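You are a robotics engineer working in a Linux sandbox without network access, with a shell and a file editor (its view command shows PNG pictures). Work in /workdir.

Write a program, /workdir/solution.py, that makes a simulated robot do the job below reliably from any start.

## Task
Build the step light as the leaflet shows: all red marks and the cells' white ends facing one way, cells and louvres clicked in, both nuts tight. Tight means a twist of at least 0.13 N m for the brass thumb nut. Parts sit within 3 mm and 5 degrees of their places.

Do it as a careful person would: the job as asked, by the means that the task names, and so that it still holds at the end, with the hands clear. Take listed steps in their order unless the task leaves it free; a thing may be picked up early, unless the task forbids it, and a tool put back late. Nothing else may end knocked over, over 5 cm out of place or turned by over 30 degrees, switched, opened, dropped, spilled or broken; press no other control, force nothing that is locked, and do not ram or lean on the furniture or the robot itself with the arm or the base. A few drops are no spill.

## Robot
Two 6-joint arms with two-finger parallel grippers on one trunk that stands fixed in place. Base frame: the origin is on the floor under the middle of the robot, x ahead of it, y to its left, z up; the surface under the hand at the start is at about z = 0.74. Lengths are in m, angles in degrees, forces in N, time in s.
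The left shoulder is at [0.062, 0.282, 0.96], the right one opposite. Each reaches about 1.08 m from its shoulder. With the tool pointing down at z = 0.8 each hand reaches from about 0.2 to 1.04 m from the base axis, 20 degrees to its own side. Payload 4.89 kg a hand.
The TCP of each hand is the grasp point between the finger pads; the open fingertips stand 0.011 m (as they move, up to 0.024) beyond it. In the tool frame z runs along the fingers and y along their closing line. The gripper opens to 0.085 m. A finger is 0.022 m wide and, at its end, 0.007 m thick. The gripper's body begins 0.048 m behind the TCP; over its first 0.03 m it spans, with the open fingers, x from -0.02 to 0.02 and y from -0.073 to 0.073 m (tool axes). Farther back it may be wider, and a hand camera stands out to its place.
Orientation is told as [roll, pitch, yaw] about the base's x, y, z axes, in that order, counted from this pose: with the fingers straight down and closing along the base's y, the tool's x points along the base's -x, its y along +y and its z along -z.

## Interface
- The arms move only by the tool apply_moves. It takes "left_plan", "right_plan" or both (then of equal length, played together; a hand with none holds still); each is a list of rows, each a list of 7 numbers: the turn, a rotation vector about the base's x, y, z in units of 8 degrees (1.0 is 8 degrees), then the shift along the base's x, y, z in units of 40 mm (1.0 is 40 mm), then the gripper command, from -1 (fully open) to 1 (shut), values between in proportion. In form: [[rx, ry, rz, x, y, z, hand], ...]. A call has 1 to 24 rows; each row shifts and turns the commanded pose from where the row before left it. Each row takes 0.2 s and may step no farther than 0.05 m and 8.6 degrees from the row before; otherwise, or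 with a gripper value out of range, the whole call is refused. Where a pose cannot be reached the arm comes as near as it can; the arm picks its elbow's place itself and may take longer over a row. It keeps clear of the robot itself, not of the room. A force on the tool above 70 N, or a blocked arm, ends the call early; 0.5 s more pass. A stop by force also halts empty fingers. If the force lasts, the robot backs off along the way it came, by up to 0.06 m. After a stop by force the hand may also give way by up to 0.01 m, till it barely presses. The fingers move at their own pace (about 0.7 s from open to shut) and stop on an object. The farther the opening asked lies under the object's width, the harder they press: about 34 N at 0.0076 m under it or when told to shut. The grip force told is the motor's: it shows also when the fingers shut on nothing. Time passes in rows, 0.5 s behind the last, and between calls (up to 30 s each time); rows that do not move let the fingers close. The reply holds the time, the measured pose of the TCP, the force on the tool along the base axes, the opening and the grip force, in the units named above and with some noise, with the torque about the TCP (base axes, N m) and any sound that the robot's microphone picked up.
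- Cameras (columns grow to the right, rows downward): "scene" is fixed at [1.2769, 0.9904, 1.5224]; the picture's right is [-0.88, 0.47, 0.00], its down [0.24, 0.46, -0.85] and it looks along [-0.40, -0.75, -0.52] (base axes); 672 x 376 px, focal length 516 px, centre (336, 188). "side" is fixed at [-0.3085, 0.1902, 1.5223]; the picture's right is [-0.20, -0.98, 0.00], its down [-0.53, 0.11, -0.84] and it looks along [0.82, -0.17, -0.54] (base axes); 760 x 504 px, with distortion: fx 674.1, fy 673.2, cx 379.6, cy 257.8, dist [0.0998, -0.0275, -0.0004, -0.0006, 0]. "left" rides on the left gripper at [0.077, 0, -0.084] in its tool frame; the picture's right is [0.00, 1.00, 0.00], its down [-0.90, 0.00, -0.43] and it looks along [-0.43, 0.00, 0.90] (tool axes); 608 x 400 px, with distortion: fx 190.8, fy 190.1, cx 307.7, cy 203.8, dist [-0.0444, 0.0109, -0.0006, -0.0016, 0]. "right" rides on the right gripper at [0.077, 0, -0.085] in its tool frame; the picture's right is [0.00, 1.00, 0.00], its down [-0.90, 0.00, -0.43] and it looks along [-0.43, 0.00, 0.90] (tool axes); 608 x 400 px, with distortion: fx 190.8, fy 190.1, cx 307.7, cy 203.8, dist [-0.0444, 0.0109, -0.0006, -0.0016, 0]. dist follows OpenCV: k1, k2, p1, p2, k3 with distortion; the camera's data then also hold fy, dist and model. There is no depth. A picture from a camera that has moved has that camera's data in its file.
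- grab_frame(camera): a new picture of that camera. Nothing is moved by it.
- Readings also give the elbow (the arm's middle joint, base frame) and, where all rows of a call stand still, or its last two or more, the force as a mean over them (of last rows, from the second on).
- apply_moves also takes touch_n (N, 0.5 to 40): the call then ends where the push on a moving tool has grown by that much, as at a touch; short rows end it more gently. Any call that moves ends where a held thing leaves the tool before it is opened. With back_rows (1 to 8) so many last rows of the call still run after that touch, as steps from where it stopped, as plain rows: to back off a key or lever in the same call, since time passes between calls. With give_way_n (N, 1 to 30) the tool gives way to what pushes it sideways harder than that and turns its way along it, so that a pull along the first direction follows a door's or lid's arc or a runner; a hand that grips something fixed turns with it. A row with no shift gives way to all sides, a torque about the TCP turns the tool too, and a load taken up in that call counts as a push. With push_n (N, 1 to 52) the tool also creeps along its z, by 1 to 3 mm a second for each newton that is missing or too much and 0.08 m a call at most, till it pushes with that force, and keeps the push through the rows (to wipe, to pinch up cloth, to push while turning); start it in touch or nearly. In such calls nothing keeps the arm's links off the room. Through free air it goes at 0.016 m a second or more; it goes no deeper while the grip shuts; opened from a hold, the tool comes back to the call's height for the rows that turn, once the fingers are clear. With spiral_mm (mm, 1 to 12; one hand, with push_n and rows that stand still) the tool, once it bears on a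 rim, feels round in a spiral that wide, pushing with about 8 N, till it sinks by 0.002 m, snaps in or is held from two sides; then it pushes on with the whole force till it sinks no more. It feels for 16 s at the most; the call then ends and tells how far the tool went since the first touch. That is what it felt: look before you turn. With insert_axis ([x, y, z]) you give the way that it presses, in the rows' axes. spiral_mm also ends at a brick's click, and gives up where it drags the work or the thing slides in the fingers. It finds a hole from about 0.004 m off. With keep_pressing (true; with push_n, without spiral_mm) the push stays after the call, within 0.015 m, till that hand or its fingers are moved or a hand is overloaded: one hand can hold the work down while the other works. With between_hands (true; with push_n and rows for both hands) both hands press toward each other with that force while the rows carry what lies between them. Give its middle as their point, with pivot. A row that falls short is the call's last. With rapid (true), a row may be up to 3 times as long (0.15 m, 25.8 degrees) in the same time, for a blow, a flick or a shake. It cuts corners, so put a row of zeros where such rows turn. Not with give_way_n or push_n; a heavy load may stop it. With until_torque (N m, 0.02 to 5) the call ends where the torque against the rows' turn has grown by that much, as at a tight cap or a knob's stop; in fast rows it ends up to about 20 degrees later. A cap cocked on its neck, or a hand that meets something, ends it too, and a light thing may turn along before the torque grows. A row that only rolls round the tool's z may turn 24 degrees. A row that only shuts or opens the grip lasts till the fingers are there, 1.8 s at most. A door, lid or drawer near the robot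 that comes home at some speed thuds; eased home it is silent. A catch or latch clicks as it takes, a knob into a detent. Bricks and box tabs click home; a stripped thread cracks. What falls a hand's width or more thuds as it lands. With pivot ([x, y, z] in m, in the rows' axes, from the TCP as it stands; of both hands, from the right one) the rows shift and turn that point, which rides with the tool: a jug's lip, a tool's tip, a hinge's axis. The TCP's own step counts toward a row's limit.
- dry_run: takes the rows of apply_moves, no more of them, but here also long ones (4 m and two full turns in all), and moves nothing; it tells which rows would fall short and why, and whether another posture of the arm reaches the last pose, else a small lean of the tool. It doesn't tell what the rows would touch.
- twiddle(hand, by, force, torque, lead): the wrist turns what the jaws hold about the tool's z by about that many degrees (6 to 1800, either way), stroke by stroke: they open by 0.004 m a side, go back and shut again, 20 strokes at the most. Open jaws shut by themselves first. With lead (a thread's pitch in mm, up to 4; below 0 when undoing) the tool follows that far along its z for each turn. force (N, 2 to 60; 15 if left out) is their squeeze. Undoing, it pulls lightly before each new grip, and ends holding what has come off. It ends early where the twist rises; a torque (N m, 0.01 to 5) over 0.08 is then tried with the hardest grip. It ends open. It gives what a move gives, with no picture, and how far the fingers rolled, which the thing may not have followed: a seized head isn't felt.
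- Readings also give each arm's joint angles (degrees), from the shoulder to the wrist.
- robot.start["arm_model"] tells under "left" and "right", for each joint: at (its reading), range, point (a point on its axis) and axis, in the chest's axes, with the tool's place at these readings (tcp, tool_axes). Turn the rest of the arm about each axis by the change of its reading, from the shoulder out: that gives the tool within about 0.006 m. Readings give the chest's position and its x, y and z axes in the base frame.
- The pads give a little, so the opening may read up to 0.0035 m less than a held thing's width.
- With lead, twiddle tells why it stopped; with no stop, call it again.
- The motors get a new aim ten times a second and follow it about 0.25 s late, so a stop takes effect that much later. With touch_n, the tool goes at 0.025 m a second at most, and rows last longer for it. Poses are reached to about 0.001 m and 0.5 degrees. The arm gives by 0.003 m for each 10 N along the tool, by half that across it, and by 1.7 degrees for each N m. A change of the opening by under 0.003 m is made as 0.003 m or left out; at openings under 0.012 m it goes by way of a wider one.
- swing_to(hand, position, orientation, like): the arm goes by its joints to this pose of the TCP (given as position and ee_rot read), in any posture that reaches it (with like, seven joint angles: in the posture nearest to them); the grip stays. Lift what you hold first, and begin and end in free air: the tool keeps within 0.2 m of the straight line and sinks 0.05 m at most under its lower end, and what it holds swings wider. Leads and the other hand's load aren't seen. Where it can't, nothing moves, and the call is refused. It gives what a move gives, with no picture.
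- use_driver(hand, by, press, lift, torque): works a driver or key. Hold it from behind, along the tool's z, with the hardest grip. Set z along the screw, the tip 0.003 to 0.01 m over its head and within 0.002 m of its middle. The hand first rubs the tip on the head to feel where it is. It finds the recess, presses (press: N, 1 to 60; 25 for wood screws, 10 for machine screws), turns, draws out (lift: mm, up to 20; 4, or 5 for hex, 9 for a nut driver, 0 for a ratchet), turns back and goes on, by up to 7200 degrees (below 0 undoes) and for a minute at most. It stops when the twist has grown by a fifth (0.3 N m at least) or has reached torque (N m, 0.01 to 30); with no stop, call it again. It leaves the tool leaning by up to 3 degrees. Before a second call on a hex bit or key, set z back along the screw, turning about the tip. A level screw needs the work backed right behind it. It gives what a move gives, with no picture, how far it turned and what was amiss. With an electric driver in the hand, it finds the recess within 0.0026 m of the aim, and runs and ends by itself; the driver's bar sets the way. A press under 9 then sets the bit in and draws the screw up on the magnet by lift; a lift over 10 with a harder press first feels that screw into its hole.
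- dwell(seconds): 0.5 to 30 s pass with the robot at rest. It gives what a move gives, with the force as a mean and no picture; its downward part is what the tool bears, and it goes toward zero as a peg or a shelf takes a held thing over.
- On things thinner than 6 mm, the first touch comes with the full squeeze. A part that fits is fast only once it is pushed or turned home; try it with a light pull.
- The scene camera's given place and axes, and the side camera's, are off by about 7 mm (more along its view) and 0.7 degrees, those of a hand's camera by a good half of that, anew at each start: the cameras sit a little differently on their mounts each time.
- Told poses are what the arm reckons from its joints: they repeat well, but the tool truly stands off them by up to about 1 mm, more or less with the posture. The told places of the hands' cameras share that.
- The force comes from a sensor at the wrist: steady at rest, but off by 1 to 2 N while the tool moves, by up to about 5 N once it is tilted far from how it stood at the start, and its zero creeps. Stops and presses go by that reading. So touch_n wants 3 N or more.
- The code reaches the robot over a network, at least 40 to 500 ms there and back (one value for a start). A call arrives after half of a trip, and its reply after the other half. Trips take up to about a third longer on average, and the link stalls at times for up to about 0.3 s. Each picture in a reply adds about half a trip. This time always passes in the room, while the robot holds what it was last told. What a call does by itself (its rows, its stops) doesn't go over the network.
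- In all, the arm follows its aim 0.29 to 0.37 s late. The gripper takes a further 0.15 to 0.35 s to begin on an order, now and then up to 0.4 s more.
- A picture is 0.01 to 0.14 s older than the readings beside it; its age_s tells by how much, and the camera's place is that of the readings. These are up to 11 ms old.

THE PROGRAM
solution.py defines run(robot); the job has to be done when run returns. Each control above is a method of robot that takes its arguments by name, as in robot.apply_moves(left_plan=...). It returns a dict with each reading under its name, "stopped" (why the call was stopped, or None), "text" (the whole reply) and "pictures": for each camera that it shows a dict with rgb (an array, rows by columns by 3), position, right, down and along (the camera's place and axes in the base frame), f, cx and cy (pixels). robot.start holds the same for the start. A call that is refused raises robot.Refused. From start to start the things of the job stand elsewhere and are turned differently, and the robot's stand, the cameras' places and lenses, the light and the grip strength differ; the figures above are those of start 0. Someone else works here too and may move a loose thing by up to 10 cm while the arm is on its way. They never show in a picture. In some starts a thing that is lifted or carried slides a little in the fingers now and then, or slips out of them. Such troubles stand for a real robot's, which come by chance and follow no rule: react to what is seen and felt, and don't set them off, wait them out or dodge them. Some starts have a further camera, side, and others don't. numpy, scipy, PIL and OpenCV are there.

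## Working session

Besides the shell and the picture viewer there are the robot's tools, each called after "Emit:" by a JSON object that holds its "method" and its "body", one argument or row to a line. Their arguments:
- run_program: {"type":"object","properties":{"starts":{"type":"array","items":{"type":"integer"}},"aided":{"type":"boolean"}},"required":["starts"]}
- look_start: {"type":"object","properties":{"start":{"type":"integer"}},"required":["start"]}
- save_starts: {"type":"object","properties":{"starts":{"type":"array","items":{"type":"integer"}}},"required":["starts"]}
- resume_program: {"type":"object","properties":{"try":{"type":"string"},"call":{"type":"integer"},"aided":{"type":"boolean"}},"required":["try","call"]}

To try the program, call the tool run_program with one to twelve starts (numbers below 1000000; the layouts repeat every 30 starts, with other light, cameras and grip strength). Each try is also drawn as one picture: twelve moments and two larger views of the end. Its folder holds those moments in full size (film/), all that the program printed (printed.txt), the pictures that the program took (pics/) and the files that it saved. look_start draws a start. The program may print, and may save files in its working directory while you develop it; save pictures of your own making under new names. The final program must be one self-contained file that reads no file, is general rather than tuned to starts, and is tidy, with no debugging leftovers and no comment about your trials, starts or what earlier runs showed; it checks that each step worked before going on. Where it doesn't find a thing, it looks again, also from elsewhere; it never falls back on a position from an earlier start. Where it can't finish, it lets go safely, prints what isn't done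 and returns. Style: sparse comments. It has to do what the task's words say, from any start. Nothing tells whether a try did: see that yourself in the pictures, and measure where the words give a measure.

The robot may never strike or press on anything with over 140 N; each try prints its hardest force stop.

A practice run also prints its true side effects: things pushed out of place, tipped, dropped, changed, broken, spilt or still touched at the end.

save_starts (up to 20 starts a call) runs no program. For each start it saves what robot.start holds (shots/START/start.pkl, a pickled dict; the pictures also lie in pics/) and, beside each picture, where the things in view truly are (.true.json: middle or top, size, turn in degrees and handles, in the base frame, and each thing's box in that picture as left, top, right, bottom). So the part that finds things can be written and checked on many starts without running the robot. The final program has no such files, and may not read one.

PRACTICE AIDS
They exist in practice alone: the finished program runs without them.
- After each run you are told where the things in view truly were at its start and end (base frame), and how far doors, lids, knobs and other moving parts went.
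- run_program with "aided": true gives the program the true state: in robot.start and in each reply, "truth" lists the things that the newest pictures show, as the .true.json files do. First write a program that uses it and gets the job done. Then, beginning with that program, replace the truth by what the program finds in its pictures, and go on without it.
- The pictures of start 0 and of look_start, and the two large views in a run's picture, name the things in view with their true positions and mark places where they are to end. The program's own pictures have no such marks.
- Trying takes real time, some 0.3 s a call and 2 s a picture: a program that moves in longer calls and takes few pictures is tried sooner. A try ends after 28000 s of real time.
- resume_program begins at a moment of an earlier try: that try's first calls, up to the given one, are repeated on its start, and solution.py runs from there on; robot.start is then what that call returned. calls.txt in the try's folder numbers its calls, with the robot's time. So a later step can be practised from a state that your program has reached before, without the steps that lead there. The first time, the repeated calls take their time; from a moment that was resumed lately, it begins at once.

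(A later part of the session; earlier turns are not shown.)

```bash
cd /workdir; ls; ls runs | tail -20; wc -l src/*.py
```

```text
base.py
build.py
cam.py
core.py
devlog.py
dv.py
geo.py
m1.py
m2.py
mock.py
mont.py
pics
runs
shots
solution.py
src
start0
survey_dev.py
t1.py
t2.py
t3.py
t4.py
t5.py
t6.py
t7.py
tmp
x1.py
x2.py
x3.py
x4.py
x5.py
x6.py
xf.py
xl.py
xr.py
xs.py
013_start0
014_start0
015_start13
015_start14
015_start15
015_start16
015_start17
015_start18
015_start19
015_start20
015_start21
015_start22
015_start23
015_start24
016_start30
016_start36
016_start40
016_start51
016_start54
016_start58
  115 src/10_base.py
  177 src/20_arm.py
  131 src/30_shot.py
  189 src/40_parts.py
  178 src/50_see.py
  111 src/60_table.py
   57 src/70_plan.py
  413 src/80_job.py
 1371 total
```

```bash
cd /workdir; cat src/10_base.py src/20_arm.py
```

```text
"""Builds the step light: cells, board, reflector, lens, cover, louvres and nuts.

Lengths are in mm and angles in degrees; poses are 4 x 4 matrices in the base frame.
A hand's frame has its origin at the TCP, z up along the fingers and the camera towards -x.
A part's frame has its origin in the middle of its underside and x towards its red mark.
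"""
import functools
import itertools
import re

import cv2
import numpy as np
from scipy.spatial.transform import Rotation

TABLE = 740.0
HEADROOM = 72.0
WIDE_OPEN = 85.3
NUT_TORQUE = 0.18
FLIP = np.diag([-1.0, 1.0, -1.0])


class Trouble(Exception):
    """A step did not work."""


def pose(x=0.0, y=0.0, z=0.0, yaw=0.0, pitch=0.0, roll=0.0):
    T = np.eye(4)
    T[:3, :3] = Rotation.from_euler("xyz", [roll, pitch, yaw], degrees=True).as_matrix()
    T[:3, 3] = x, y, z
    return T


def twist(v):
    """The pose of a shift v[:3] and a rotation vector v[3:]."""
    T = np.eye(4)
    T[:3, :3] = Rotation.from_rotvec(v[3:], degrees=True).as_matrix()
    T[:3, 3] = v[:3]
    return T


def untwist(T):
    return np.r_[T[:3, 3], Rotation.from_matrix(T[:3, :3]).as_rotvec(degrees=True)]


def frame(axes, origin):
    u, _, v = np.linalg.svd(np.array(axes, float).T)
    T = np.eye(4)
    T[:3, :3], T[:3, 3] = u @ v, origin
    return T


def inv(T):
    return np.linalg.inv(T)


def apply(T, points):
    return np.asarray(points, float) @ T[:3, :3].T + T[:3, 3]


def shifted(T, x=0.0, y=0.0, z=0.0):
    T = T.copy()
    T[:3, 3] += x, y, z
    return T


def wrap(angle):
    return (angle + 180.0) % 360.0 - 180.0


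def lean_and_yaw(T):
    """Splits an orientation into a level rotation vector and the yaw that precedes it."""
    axis = np.cross([0.0, 0.0, 1.0], T[:3, 2])
    size = np.linalg.norm(axis)
    lean = axis / max(size, 1e-12) * np.degrees(np.arctan2(size, T[2, 2]))
    R = Rotation.from_rotvec(-lean, degrees=True).as_matrix() @ T[:3, :3]
    return lean, np.degrees(np.arctan2(R[1, 0], R[0, 0]))


def yaw_of(T):
    return lean_and_yaw(T)[1]


def tilt_of(T):
    return np.linalg.norm(lean_and_yaw(T)[0])


def apart(A, B):
    return np.linalg.norm(A[:2, 3] - B[:2, 3])


def box(x0, x1, y0, y1, z0, z1):
    return np.array([sorted((x0, x1)), sorted((y0, y1)), sorted((z0, z1))], float).T


def fingertip(opening):
    """How far the fingertips stand beyond the TCP."""
    return np.interp(opening, [0, 17, 34, 51, 60, 68, 77, 85.3], [24, 24.3, 23.1, 20.8, 18.9, 16.7, 13.9, 10.8])


def gripper_boxes(opening):
    tip, half = -fingertip(opening), opening / 2
    boxes = [box(-22, 22, -73, 73, 48, 78)]
    for s in (-1, 1):
        boxes += [box(-11, 11, s * half, s * (half + 7.5), tip, tip + 14),
                  box(-11, 11, s * half, s * (half + 14), tip + 14, tip + 38),
                  box(-20, 20, s * min(half, 12 + half / 2), s * (half + 28), tip + 38, 50)]
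    return boxes


def circle(radius, z, count=8):
    angles = np.arange(count) * 2 * np.pi / count
    return np.c_[radius * np.cos(angles), radius * np.sin(angles), np.full(count, z)]


BOWL = np.vstack([circle(65, -15), circle(35, -55)])


def corners(b):
    return np.array(list(itertools.product(*b.T)))


def lattice(b, spacing):
    sides = [np.linspace(low, high, 1 + int(np.ceil((high - low) / spacing))) for low, high in b.T]
    return np.array(list(itertools.product(*sides)))


@functools.lru_cache(maxsize=None)
def hull(opening):
    """Points that fill the gripper, its camera and the wrist."""
    behind = [box(-98, -20, -20, 20, 66, 110), box(-42, 42, -42, 42, 78, 200)]
    return np.vstack([lattice(b, 12) for b in gripper_boxes(opening)] + [lattice(b, 20) for b in behind])


class Hand:
    """One arm: its reach, its moves and its camera."""

    SHOULDER_Z, UPPER_ARM, FOREARM, OFFSET, WRIST, TOOL = 960.0, 425.0, 392.0, 134.0, 100.0, 242.0
    STRETCH, ROLL_LIMIT = 812.0, 171.0

    def __init__(self, robot, name):
        self.robot, self.name = robot, name
        self.side = 1 if name == "left" else -1
        start = robot.start
        model = start["arm_model"][name]
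        chest = frame(start["chest axes"], 1000 * np.array(start["chest position"]))
        self.shoulder = np.r_[apply(chest, 1000 * np.array(model["point"][0]))[:2], self.SHOULDER_Z]
        self.home = pose(340, 470 * self.side, 1100)
        self.clicks = 0
        self.note(start)
        self.aim = chest @ frame(FLIP @ model["tool_axes"], np.zeros(3))
        self.aim[:3, 3] = self.at[:3, 3]
        self.mount = inv(self.aim) @ camera_pose(start["pictures"][name])
        self.lens_fix = np.eye(4)
        self.calibrated = False
        self.asked = WIDE_OPEN
        self.load = self.grip = None

    def note(self, reply):
        roll, pitch, yaw = reply[self.name + "_ee_rot"]
        self.at = pose(*1000 * np.array(reply[self.name + "_position"]), yaw, pitch, roll)
        self.opening = 1000 * reply[self.name + "_gripper_width"]
        self.clicks += bool(re.search("heard:.*(snap|click)", reply["text"]))
        return reply

    def inward(self, T):
        """The level direction from a pose to the shoulder."""
        way = (self.shoulder - T[:3, 3]) * [1, 1, 0]
        return way / np.linalg.norm(way)

    def wrist_joints(self, T):
        """The arm's heading, the way from the wrist's first joint to its second, and the forearm's end."""
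        wrist = T[:3, 3] + self.TOOL * T[:3, 2] - self.shoulder
        radius = max(np.hypot(*wrist[:2]), self.OFFSET)
        heading = np.arctan2(wrist[1], wrist[0]) + self.side * np.arcsin(self.OFFSET / radius)
        normal = np.array([-np.sin(heading), np.cos(heading), 0.0])
        outward = np.cross(normal, T[:3, 2])
        outward /= np.linalg.norm(outward)
        first = wrist - self.WRIST * outward
        return heading, outward, first - normal * (first @ normal)

    def posture(self, T):
        """For a pose: how far the arm is stretched, the wrist's roll, and the arm's heading."""
        heading, outward, end = self.wrist_joints(T)
        roll = np.arctan2(-outward @ T[:3, 1], outward @ T[:3, 0])
        return np.linalg.norm(end), np.degrees(roll), np.degrees(heading)

    def reaches(self, T, spare=0.0):
        stretch, roll, _ = self.posture(T)
        return 170 < stretch < self.STRETCH - spare and abs(roll) < self.ROLL_LIMIT - spare

    def body(self, T, opening):
        """Points of the hand and round the wrist and forearm, for a pose within reach."""
        heading, outward, end = self.wrist_joints(T)
        stretch = np.linalg.norm(end)
        bend = np.arccos(min(1, (self.UPPER_ARM ** 2 + stretch ** 2 - self.FOREARM ** 2) / (2 * self.UPPER_ARM * stretch)))
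        rise = np.arcsin(end[2] / stretch) + bend
        elbow = self.UPPER_ARM * np.array([np.cos(rise) * np.cos(heading), np.cos(rise) * np.sin(heading), np.sin(rise)])
        wrist = T[:3, 3] + self.TOOL * T[:3, 2]
        middles = np.vstack([wrist, wrist - self.WRIST * outward, self.shoulder + np.linspace(end, elbow, 5)])
        return np.vstack([apply(T, hull(round(opening))), (middles[:, None] + BOWL).reshape(-1, 3)])

    def line(self, start, goal, step=36.0, turn=7.5):
        """Poses along a straight line; the yaw goes the way that the wrist allows."""
        ends = []
        for T in (start, goal):
            lean, yaw = lean_and_yaw(T)
            _, roll, heading = self.posture(T)
            ends.append(np.r_[T[:3, 3], lean @ pose(yaw=yaw)[:3, :3], heading + roll + wrap(yaw - heading - roll)])
        change = ends[1] - ends[0]
        angle = np.hypot(np.linalg.norm(change[3:6]), change[6])
        rows = int(np.ceil(max(np.linalg.norm(change[:3]) / step, angle / turn, 1e-6)))
        pace = np.ones(1) if rows == 1 else np.r_[0.5, np.ones(rows - 1), 0.5]
        between = ends[0] + np.outer(np.cumsum(pace) / pace.sum(), change)
        return [pose(*v[:3], yaw=v[6]) @ twist(np.r_[0, 0, 0, v[3:6]]) for v in between]

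    def follow(self, poses, **options):
        """Plays the poses as rows; returns why it was stopped, if it was."""
        grip = float(np.clip(1 - 2 * self.asked / WIDE_OPEN, -1, 1))
        for first in range(0, len(poses), 24):
            chain = [self.aim] + poses[first:first + 24]
            rows = []
            for A, B in zip(chain, chain[1:]):
                turn = Rotation.from_matrix(B[:3, :3] @ A[:3, :3].T).as_rotvec(degrees=True)
                rows.append([*map(float, turn / 8), *map(float, (B[:3, 3] - A[:3, 3]) / 40), grip])
            reply = self.note(self.robot.apply_moves(**{self.name + "_plan": rows}, **options))
            self.aim = chain[-1]
            if reply["stopped"] or "out of reach" in reply["text"]:
                self.aim = self.at.copy()
                return reply["stopped"] or "out of reach"
        return None

    def glide(self, poses):
        """Moves through free air and comes to rest."""
        stop = self.follow(poses + poses[-1:] * 2)
        self.aim = self.at.copy()
        if stop:
            raise Trouble(f"the {self.name} hand was stopped: {stop}")

    def feel(self, goal, force, step, first=()):
        """Moves towards the goal until it pushes with the force; returns whether it came to that."""
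        start = first[-1] if first else self.aim
        return bool(self.follow([*first, *self.line(start, goal, step, 2.0)], touch_n=force))

    def ease(self):
        """Takes the push off."""
        self.follow([self.at.copy()] * 2)

    def set_fingers(self, opening):
        self.asked = opening
        self.follow([self.aim] * 2)

    def holding(self):
        return -5 < self.opening - self.grip.width < 2.5

    def raised(self, T):
        """The pose, lifted until hand and load pass over the parts on the table."""
        low = apply(T, np.vstack([hull(round(min(self.opening, self.asked))), self.load_points()]))[:, 2].min()
        return shifted(T, z=max(0, TABLE + HEADROOM - low))

    def load_points(self):
        return apply(self.load.in_hand, lattice(self.load.kind.boxes[0], 25)) if self.load else np.zeros((0, 3))

    def drawn_in(self, T, limit=160):
        """The pose, drawn towards the shoulder until it is within reach."""
        for by in range(0, limit, 5):
            U = shifted(T, *by * self.inward(T))
            if self.reaches(U, 3):
                return U
        return None

    def trim(self, goal):
        """Lines the hand's axis up with the goal. Steps come in whole mm, so the rest is made on a slant."""
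        rise = 14
        for _ in range(3):
            miss = untwist(inv(self.at) @ goal)
            if np.hypot(*miss[:2]) < 0.25 and abs(miss[3:]).max() < 0.33:
                return
            turned = self.at @ twist(np.r_[0, 0, 0, np.round(2 * miss[3:]) / 2])
            x, y = (inv(turned) @ goal)[:2, 3]
            lean = twist(np.r_[0, 0, 0, np.round(2 * np.degrees([y - round(y), round(x) - x]) / rise) / 2, 0])
            above = turned @ pose(round(x), round(y), rise)
            below = above @ lean @ pose(z=-rise)
            self.aim = self.at.copy()
            self.glide(self.line(self.aim, turned) + [above, above @ lean, below, below @ inv(lean)])

    def twiddle(self, **options):
        reply = self.note(self.robot.twiddle(hand=self.name, **options))
        self.aim, self.asked = self.at.copy(), self.opening
        return reply

    def look(self):
        return Shot(self.robot.grab_frame(camera=self.name)["pictures"][self.name], self)
```

```bash
cd /workdir; cat src/80_job.py
```

```text
class Builder:
    def __init__(self, robot):
        self.hands = [Hand(robot, "left"), Hand(robot, "right")]
        self.table = Table()

    # Moving about

    def travel(self, hand, goal):
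        for other in self.hands:
            if other is not hand:
                self.park(other)
        self.go(hand, goal)

    def park(self, hand):
        if apart(hand.aim, hand.home) > 20:
            self.go(hand, hand.home)

    def go(self, hand, goal):
        """Rises, then goes to above the goal by a way that is clear."""
        start, goal = hand.raised(hand.aim), hand.raised(goal)
        relief = self.table.relief(margin=0)
        first, last = [shifted(T, *120 * hand.inward(T) + [0, 0, 30]) for T in (start, goal)]
        for via in ([], [first], [last], [first, last], [first, pose(520, 150 * hand.side, 950), last]):
            stops = [start, *via, goal]
            path = [hand.raised(T) for A, B in zip(stops, stops[1:]) for T in hand.line(A, B)]
            if all(hand.reaches(T) and relief.clear(np.vstack([hand.body(T, hand.opening), apply(T, hand.load_points())]))
                   for T in path):
                rise = hand.line(hand.aim, start, 25) if start[2, 3] > hand.aim[2, 3] + 2 else []
                return hand.glide(rise + path)
        raise Trouble(f"no clear way for the {hand.name} hand")

    def views(self, hand, poses):
        """Pictures from those of the poses that can be reached."""
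        shots, relief = [], self.table.relief(margin=8)
        for T in poses:
            T = hand.drawn_in(hand.raised(T))
            if T is not None and relief.clear(np.vstack([hand.body(T, hand.opening), apply(T, hand.load_points())])):
                self.travel(hand, T)
                shots.append(hand.look())
        return shots

    def nearest_hand(self, T):
        return min(self.hands, key=lambda hand: np.linalg.norm(hand.shoulder - T[:3, 3]))

    def viewpoint(self, hand, T, yaw, height):
        """An upright pose over a place; if that is too far, the hand looks sideways from nearer by."""
        V = pose(*T[:2, 3], TABLE + height, yaw)
        if hand.drawn_in(V, 35) is None:
            heading = hand.posture(V)[2]
            V = pose(*T[:2, 3], TABLE + height + 20, heading + (90 if wrap(yaw - heading) > 0 else -90))
        return V

    # Finding things

    def look_round(self, offset=0):
        shots = []
        for hand in self.hands[::-1]:
            hand.asked = WIDE_OPEN
            y = hand.side * (230 + offset)
            shots += self.views(hand, [pose(520, y, 1060), pose(740, y, 1060), pose(850, y, 1060, pitch=-15)])
        return shots

    def discover(self, kind, count):
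        """Finds the things of a kind in the overview, looking again from elsewhere if some are missing."""
        table = self.table
        for offset in (-130, 130, None):
            if kind is LEAFLET:
                found = search(LEAFLET, table.overview, (800, 0), 750, TABLE)
            else:
                found = table.sightings(kind, table.overview, TABLE + kind.lies_at)
            found = [T for score, T in found[:count] if score > 0.68]
            if len(found) == count:
                return [table.add(kind, T) for T in found]
            if offset:
                table.overview += self.look_round(offset)
        raise Trouble(f"not every {kind.name} was found")

    def survey(self):
        table = self.table
        table.overview = self.look_round()
        self.discover(LEAFLET, 1)
        table.housing, = self.discover(HOUSING, 1)
        cover, = self.discover(COVER, 1)
        for hand in self.hands:
            self.tune(hand, [table.housing, cover])
        table.things.remove(cover)
        for shot in table.overview:
            shot.plan_view = None
        for kind in (COVER, CELL, BOARD, REFLECTOR, LENS, LOUVRE, NUT):
            self.discover(kind, sum(slot.kind is kind for slot in SLOTS))
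        for rest, kinds in ((CELL_REST, [CELL]), (PLATE_REST, [BOARD, REFLECTOR, LENS])):
            poses = [thing.pose for thing in table.things if thing.kind in kinds]
            table.add(rest, pose(*np.mean(poses, axis=0)[:2, 3], TABLE, yaw_of(poses[0])))

    def tune(self, hand, things):
        """Calibrates a hand's camera on the housing or, failing that, on the cover."""
        for thing in things:
            G = min((thing.pose, thing.pose @ pose(yaw=180)), key=lambda T: abs(hand.posture(T)[1]))
            shots = self.views(hand, [G @ V for V in CALIBRATION_VIEWS])
            found = search(thing.kind, shots[:2], G[:2, 3], 130, TABLE, least=0.5) if len(shots) > 3 else []
            if found and calibrate(hand, thing, found[0][1], shots, self.table.beside(thing)):
                return

    def inspect(self, hand, thing, yaw):
        """Measures a loose part from close above."""
        kind, T = thing.kind, thing.pose
        shots = self.views(hand, [self.viewpoint(hand, T, yaw, 95 + kind.size[2] / 2)])
        found = search(kind, shots, T[:2, 3], 20, T[2, 3], least=0.35) if shots else []
        if found:
            turned = min(kind.turns(found[0][1]), key=lambda U: abs(wrap(yaw_of(U) - yaw_of(T))))
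            fit = Fit(kind, turned if kind.period else shifted(T, *(turned - T)[:3, 3]), shots, ON_TABLE,
                      self.table.beside(thing), sweep=(3, 3, 0, 0, 0, 4))
            if fit.support > 0.4:
                thing.pose = fit.pose
                if apart(fit.pose, T) > 12 or abs(wrap(yaw_of(fit.pose) - yaw_of(T))) > 12:
                    raise Trouble(f"the {kind.name} has been moved")
                return shots
        thing.lost = True
        raise Trouble(f"the {kind.name} is not where it was")

    def find_again(self, thing):
        """Looks for a part round where it was last, then all over the table."""
        table, kind, T = self.table, thing.kind, thing.pose
        hand = self.nearest_hand(T)
        hand.asked = WIDE_OPEN
        known = [other.pose for other in table.all_of(kind) if other is not thing and not other.lost]
        known += [table.goal(slot) for slot in table.filled if slot.kind is kind]
        heading = hand.posture(T)[2]
        for spread in ([0], [-90, 90], None):
            if spread:
                shots = self.views(hand, [self.viewpoint(hand, T @ pose(y=y), heading, 200) for y in spread])
            else:
                shots = self.look_round()
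            found = [f for z in {0.0, kind.lies_at}
                     for f in table.sightings(kind, shots, TABLE + z, T[:2, 3] if spread else None, 190 if spread else 380)
                     if f[0] > 0.6 and all(apart(f[1], U) > 13 for U in known)]
            if found:
                thing.pose, thing.lost = max(found, key=lambda f: f[0])[1], False
                return
        raise Trouble(f"the {kind.name} cannot be found")

    # Taking and putting down

    def pick(self, thing, way):
        hand, kind, grip = way.hand, thing.kind, way.grip
        hand.asked, hand.grip = grip.open, grip
        thing.pose = way.pose
        shots = self.inspect(hand, thing, yaw_of(way.pose @ way.hold))
        self.travel(hand, thing.pose @ way.hold)
        over = kind.size[2] - grip.tips + 8
        blocked_early = hand.feel(shifted(thing.pose @ way.hold, z=over), 6, 5)
        shots.append(hand.look())
        fit = Fit(kind, thing.pose, shots[-1:], ON_TABLE, self.table.beside(thing), sweep=(2, 2, 0, 0, 0, 2))
        if blocked_early or fit.support < 0.35 or apart(fit.pose, thing.pose) > 5:
            thing.lost = True
            raise Trouble(f"the {kind.name} is no longer under the hand")
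        thing.pose = Fit(kind, fit.pose, shots, ON_TABLE, self.table.beside(thing)).pose
        G = thing.pose @ way.hold
        hand.aim = hand.at.copy()
        if hand.feel(G, 6, 4, first=hand.line(hand.aim, shifted(G, z=over), 4, 2)) and hand.at[2, 3] > G[2, 3] + 1.5:
            thing.lost = True
            raise Trouble(f"the fingers met something at the {kind.name}")
        hand.set_fingers(grip.width - 9)
        if not hand.holding():
            hand.set_fingers(grip.open)
            thing.lost = True
            raise Trouble(f"the fingers did not get the {kind.name}")
        seen = inv(hand.at) @ thing.pose
        lean, yaw = lean_and_yaw(seen)
        thing.in_hand = pose(seen[0, 3], 0, seen[2, 3], pitch=lean[1]) @ pose(yaw=90 * round(yaw / 90))
        hand.load = thing

    def release(self, hand):
        thing, hand.load = hand.load, None
        thing.pose, thing.in_hand = hand.at @ thing.in_hand, None
        hand.set_fingers(hand.grip.width + 10)
        hand.glide(hand.line(hand.aim, hand.raised(hand.aim), 20))

    def set_down(self, hand, T):
        thing = hand.load
        G = T @ inv(thing.in_hand)
        self.travel(hand, G)
        if not hand.feel(shifted(G, z=8), 5, 5):
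            hand.feel(shifted(G, z=-3), 5, 2)
        hand.ease()
        self.release(hand)
        thing.pose = pose(*thing.pose[:2, 3], T[2, 3], yaw_of(thing.pose))

    def way_into(self, slot, T, reliefs):
        hands, grip = [hand for hand in self.hands if hand.calibrated], slot.kind.grips[0]
        return best_way(ways_to_take(hands, grip, slot.kind.turns(T), grip.lean, reliefs[0]), self.table.goal(slot), reliefs[1])

    def relay(self, thing, will_do):
        """Moves a part to the nearest free place that will do; returns whether there is one."""
        relief, ways = self.table.relief(), []
        for hand, grip in itertools.product(self.hands, thing.kind.grips):
            ways += sorted(ways_to_take([hand], grip, thing.kind.turns(thing.pose), STEEPEST, relief), key=lambda w: w.cost)[:4]
        ways = [way for way in ways if way.cost < min(other.cost for other in ways) + 12]
        relief = self.table.relief(thing)
        for T in self.table.free_places(thing) if ways else []:
            way = best_way(ways, T, relief)
            if way and will_do(T):
                self.pick(thing, way)
                self.set_down(way.hand, T)
                return True
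        return False

    def slide(self, thing, will_do):
        """Draws a part sideways towards an arm with the fingertips; returns whether there is room for that."""
        table, kind = self.table, thing.kind
        hand = self.nearest_hand(thing.pose)
        hand.asked = WIDE_OPEN
        self.inspect(hand, thing, hand.posture(thing.pose)[2] + 1)
        T, relief, far = thing.pose, table.relief(thing), 0
        side = np.sign(T[:3, 1] @ hand.inward(T))
        rails = inv(table.all_of(PLATE_REST)[0].pose)
        for step in range(10, 150, 5):
            U = T @ pose(y=side * step)
            if not relief.clear(apply(U, lattice(kind.boxes[0], 10))) or (T[2, 3] > TABLE + 8 and abs((rails @ U)[1, 3]) > 72):
                break
            far = step
            if step > 25 and will_do(U @ pose(y=-side * 20)):
                break
        start = apply(T, [0, side * (kind.size[1] / 2 - 11), kind.size[2]])
        shift = side * far * T[:3, 1]
        G = pressing_pose(hand, start, start + shift, table.relief()) if far else None
        if G is None:
            return False
        hand.asked = 0
        self.travel(hand, G)
        if not hand.feel(shifted(G, z=6), 5, 5) and hand.feel(shifted(G, z=-5), 4, 1.5) and abs((hand.at - G)[2, 3]) < 3:
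            pressed = shifted(hand.at, z=-2)
            hand.follow([pressed, pressed] + hand.line(pressed, shifted(pressed, *shift), 7))
            thing.pose = T @ pose(y=side * far)
        self.go(hand, hand.aim)
        hand.asked = WIDE_OPEN
        self.inspect(hand, thing, yaw_of(hand.aim))
        return True

    def fetch(self, slot):
        """Takes a part for the slot, having brought it within reach if need be; returns the hand."""
        table = self.table
        for _ in range(4):
            for thing in table.all_of(slot.kind):
                if thing.lost:
                    self.find_again(thing)
            reliefs = table.relief(), table.relief(table.housing)
            options = [(self.way_into(slot, thing.pose, reliefs), thing) for thing in table.all_of(slot.kind)]
            way, thing = min(options, key=lambda option: option[0].cost if option[0] else np.inf)
            if way:
                self.pick(thing, way)
                return way.hand
            reliefs = table.relief(thing), table.relief(table.housing, thing)
            means = (self.slide, self.relay) if thing.pose[2, 3] > TABLE + 8 else (self.relay, self.slide)
            if not any(move(thing, lambda T: self.way_into(slot, T, reliefs)) for move in means):
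                break
        raise Trouble(f"the {slot.kind.name} cannot be brought within reach")

    def make_workable(self):
        """Moves the housing if one of its slots is beyond the arms."""
        table = self.table
        relief = table.relief(*[thing for thing in table.things if thing.kind is not LEAFLET])
        by_plates = self.nearest_hand(table.all_of(PLATE_REST)[0].pose)

        def workable(B, spare):
            return all(any(hand.calibrated and fits(hand, B @ slot.pose @ hold, slot.kind.grips[0].width, relief, spare)
                           for hand in ([by_plates] if slot.kind.lies_at > 8 else self.hands) for _, hold in holds(slot.kind.grips[0], 0))
                       for slot in SLOTS[::-1])

        if not workable(table.housing.pose, 14) and not self.relay(table.housing, lambda B: workable(B, 40)):
            raise Trouble("the housing cannot be brought within reach")

    # Building

    def sight(self, hand, slot):
        """Measures the assembly from both sides, and how the load sits in the fingers."""
        table, thing = self.table, hand.load
        B = table.housing.pose
        G = slot.pose @ inv(thing.in_hand)
        if G[0, 3] * G[0, 0] < 0:
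            G[0, 3] = 0
        aside = 80 if slot.kind is COVER else 60
        poses = sorted((B @ shifted(G, y=y, z=5) for y in (-aside, aside)), key=lambda T: apart(T, hand.aim))
        shots = self.views(hand, poses)
        if len(shots) < 2:
            shots += self.views(hand, [B @ shifted(G, z=20)])
        self.check_load(hand, shots)
        if not table.register(shots):
            table.housing.lost = True
            raise Trouble("the housing is not where it was")

    def check_load(self, hand, shots):
        thing = hand.load
        kind, long = thing.kind, thing.kind.size[0] > 100
        if not hand.holding():
            raise Trouble(f"the {kind.name} has left the fingers")
        spread = (3, 0.5, 1, 0.3, 1.5, 0.4) if long else (2, 0.4, 0.05, 0.05, 0.05, 0.4)
        found = [(Fit(kind, shot.tool @ thing.in_hand, [shot], spread, sweep=(3, 0, 0, 0, 0, 0)), shot) for shot in shots]
        fit, shot = found[-1] if found[-1][0].support > 0.8 * found[0][0].support else found[0]
        slip = untwist(inv(shot.tool @ thing.in_hand) @ fit.pose)
        if fit.support < 0.4 or (not long and np.linalg.norm(slip[:3]) > 1.6):
            raise Trouble(f"the {kind.name} has slid in the fingers")
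        thing.in_hand = inv(shot.tool) @ fit.pose

    def lower(self, hand, G, slot):
        """Lowers the load into its slot, with the hand at G when it is seated; returns whether it went in."""
        upright = tilt_of(G) < 1.5
        gap = lambda: hand.at[2, 3] - G[2, 3]
        mark = lambda: G if upright else shifted(G, z=gap())
        down = lambda T, height: shifted(T, *(T[:3, 2] if upright else np.array([0, 0, 1])) * (height - gap()))
        self.travel(hand, G)
        hand.trim(mark())
        clicks = hand.clicks
        if not hand.feel(down(hand.at, slot.mouth + 3), 8, 5):
            hand.aim = hand.at.copy()
            lined_up = hand.at @ pose(*np.round((inv(hand.at) @ mark())[:2, 3]))
            hand.feel(down(lined_up, -4), 8, 2, first=[lined_up])
        if not -2 < gap() < slot.inside:
            return False
        for force in (20, 32) if slot.clicks else ():
            if hand.clicks == clicks or gap() > 1.5:
                hand.ease()
                hand.feel(down(hand.at, -0.3 * force), force, 3)
        hand.ease()
        return not slot.clicks or (hand.clicks > clicks and gap() < 2.5)

    def tighten(self, hand, G):
        """Runs the nut down and tightens it."""
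        height, turns = hand.at[2, 3] - G[2, 3], 0.0
        nut, hand.load = hand.load, None
        nut.pose, nut.in_hand = G @ nut.in_hand, None
        for _ in range(6):
            text = hand.twiddle(by=720, force=15, torque=NUT_TORQUE, lead=1.0)["text"]
            turns += float(re.search(r"fingers rolled: (-?[\d.]+)", text).group(1)) / 360
            if "rose to the torque" in text:
                break
            hand.glide(hand.line(hand.aim, shifted(G, z=max(0, height - turns))))
        hand.glide(hand.line(hand.aim, hand.raised(hand.aim), 20))
        return "rose to the torque" in text and turns > 3

    def fill(self, slot):
        table = self.table
        hand = self.fetch(slot)
        thing = hand.load
        for nudge in ((0, 0), (0, 0), (0.8, 0), (-0.8, 0)):
            self.sight(hand, slot)
            G = table.goal(slot) @ pose(*nudge) @ inv(thing.in_hand)
            if self.lower(hand, G, slot):
                break
            hand.ease()
        else:
            raise Trouble(f"the {slot.kind.name} does not go in")
        if slot.kind is not NUT:
            self.release(hand)
        elif not self.tighten(hand, G):
            thing.lost = True
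            raise Trouble("the nut does not tighten")
        if shows(*slot.kind.looks[0], [hand.look()], table.goal(slot)) < 0.5:
            thing.lost = True
            raise Trouble(f"the {slot.kind.name} is not seen in its place")
        table.things.remove(thing)
        table.filled.append(slot)

    def empty_hands(self):
        """Puts back what a hand still holds, or notes that it is gone."""
        for hand in self.hands:
            thing = hand.load
            if thing:
                hand.set_fingers(hand.asked)
                if hand.holding():
                    self.set_down(hand, thing.pose)
                else:
                    below = hand.at @ thing.in_hand
                    thing.pose = pose(*below[:2, 3], TABLE, yaw_of(below))
                    hand.load, thing.in_hand, thing.lost = None, None, True
            if hand.raised(hand.aim)[2, 3] > hand.aim[2, 3] + 2:
                hand.glide(hand.line(hand.aim, hand.raised(hand.aim), 20))

    def persist(self, step, *arguments):
        """Tries a step several times, tidying up in between."""
        for attempt in range(7):
            try:
                self.empty_hands()
                if self.table.housing.lost:
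                    self.find_again(self.table.housing)
                return step(*arguments)
            except Trouble as trouble:
                print(f"{trouble}; trying again" if attempt < 6 else trouble)
        raise Trouble("giving up")

    def build(self):
        self.survey()
        self.persist(self.make_workable)
        for slot in SLOTS:
            self.persist(self.fill, slot)

    def finish(self):
        self.empty_hands()
        for hand in self.hands:
            self.park(hand)


def run(robot):
    builder = Builder(robot)
    for stage in (builder.build, builder.finish):
        try:
            stage()
        except (Trouble, robot.Refused) as trouble:
            print(trouble)
    missing = [slot.kind.name for slot in SLOTS if slot not in builder.table.filled]
    print("Not done: " + ", ".join(missing) if missing else "The step light is built.")
```

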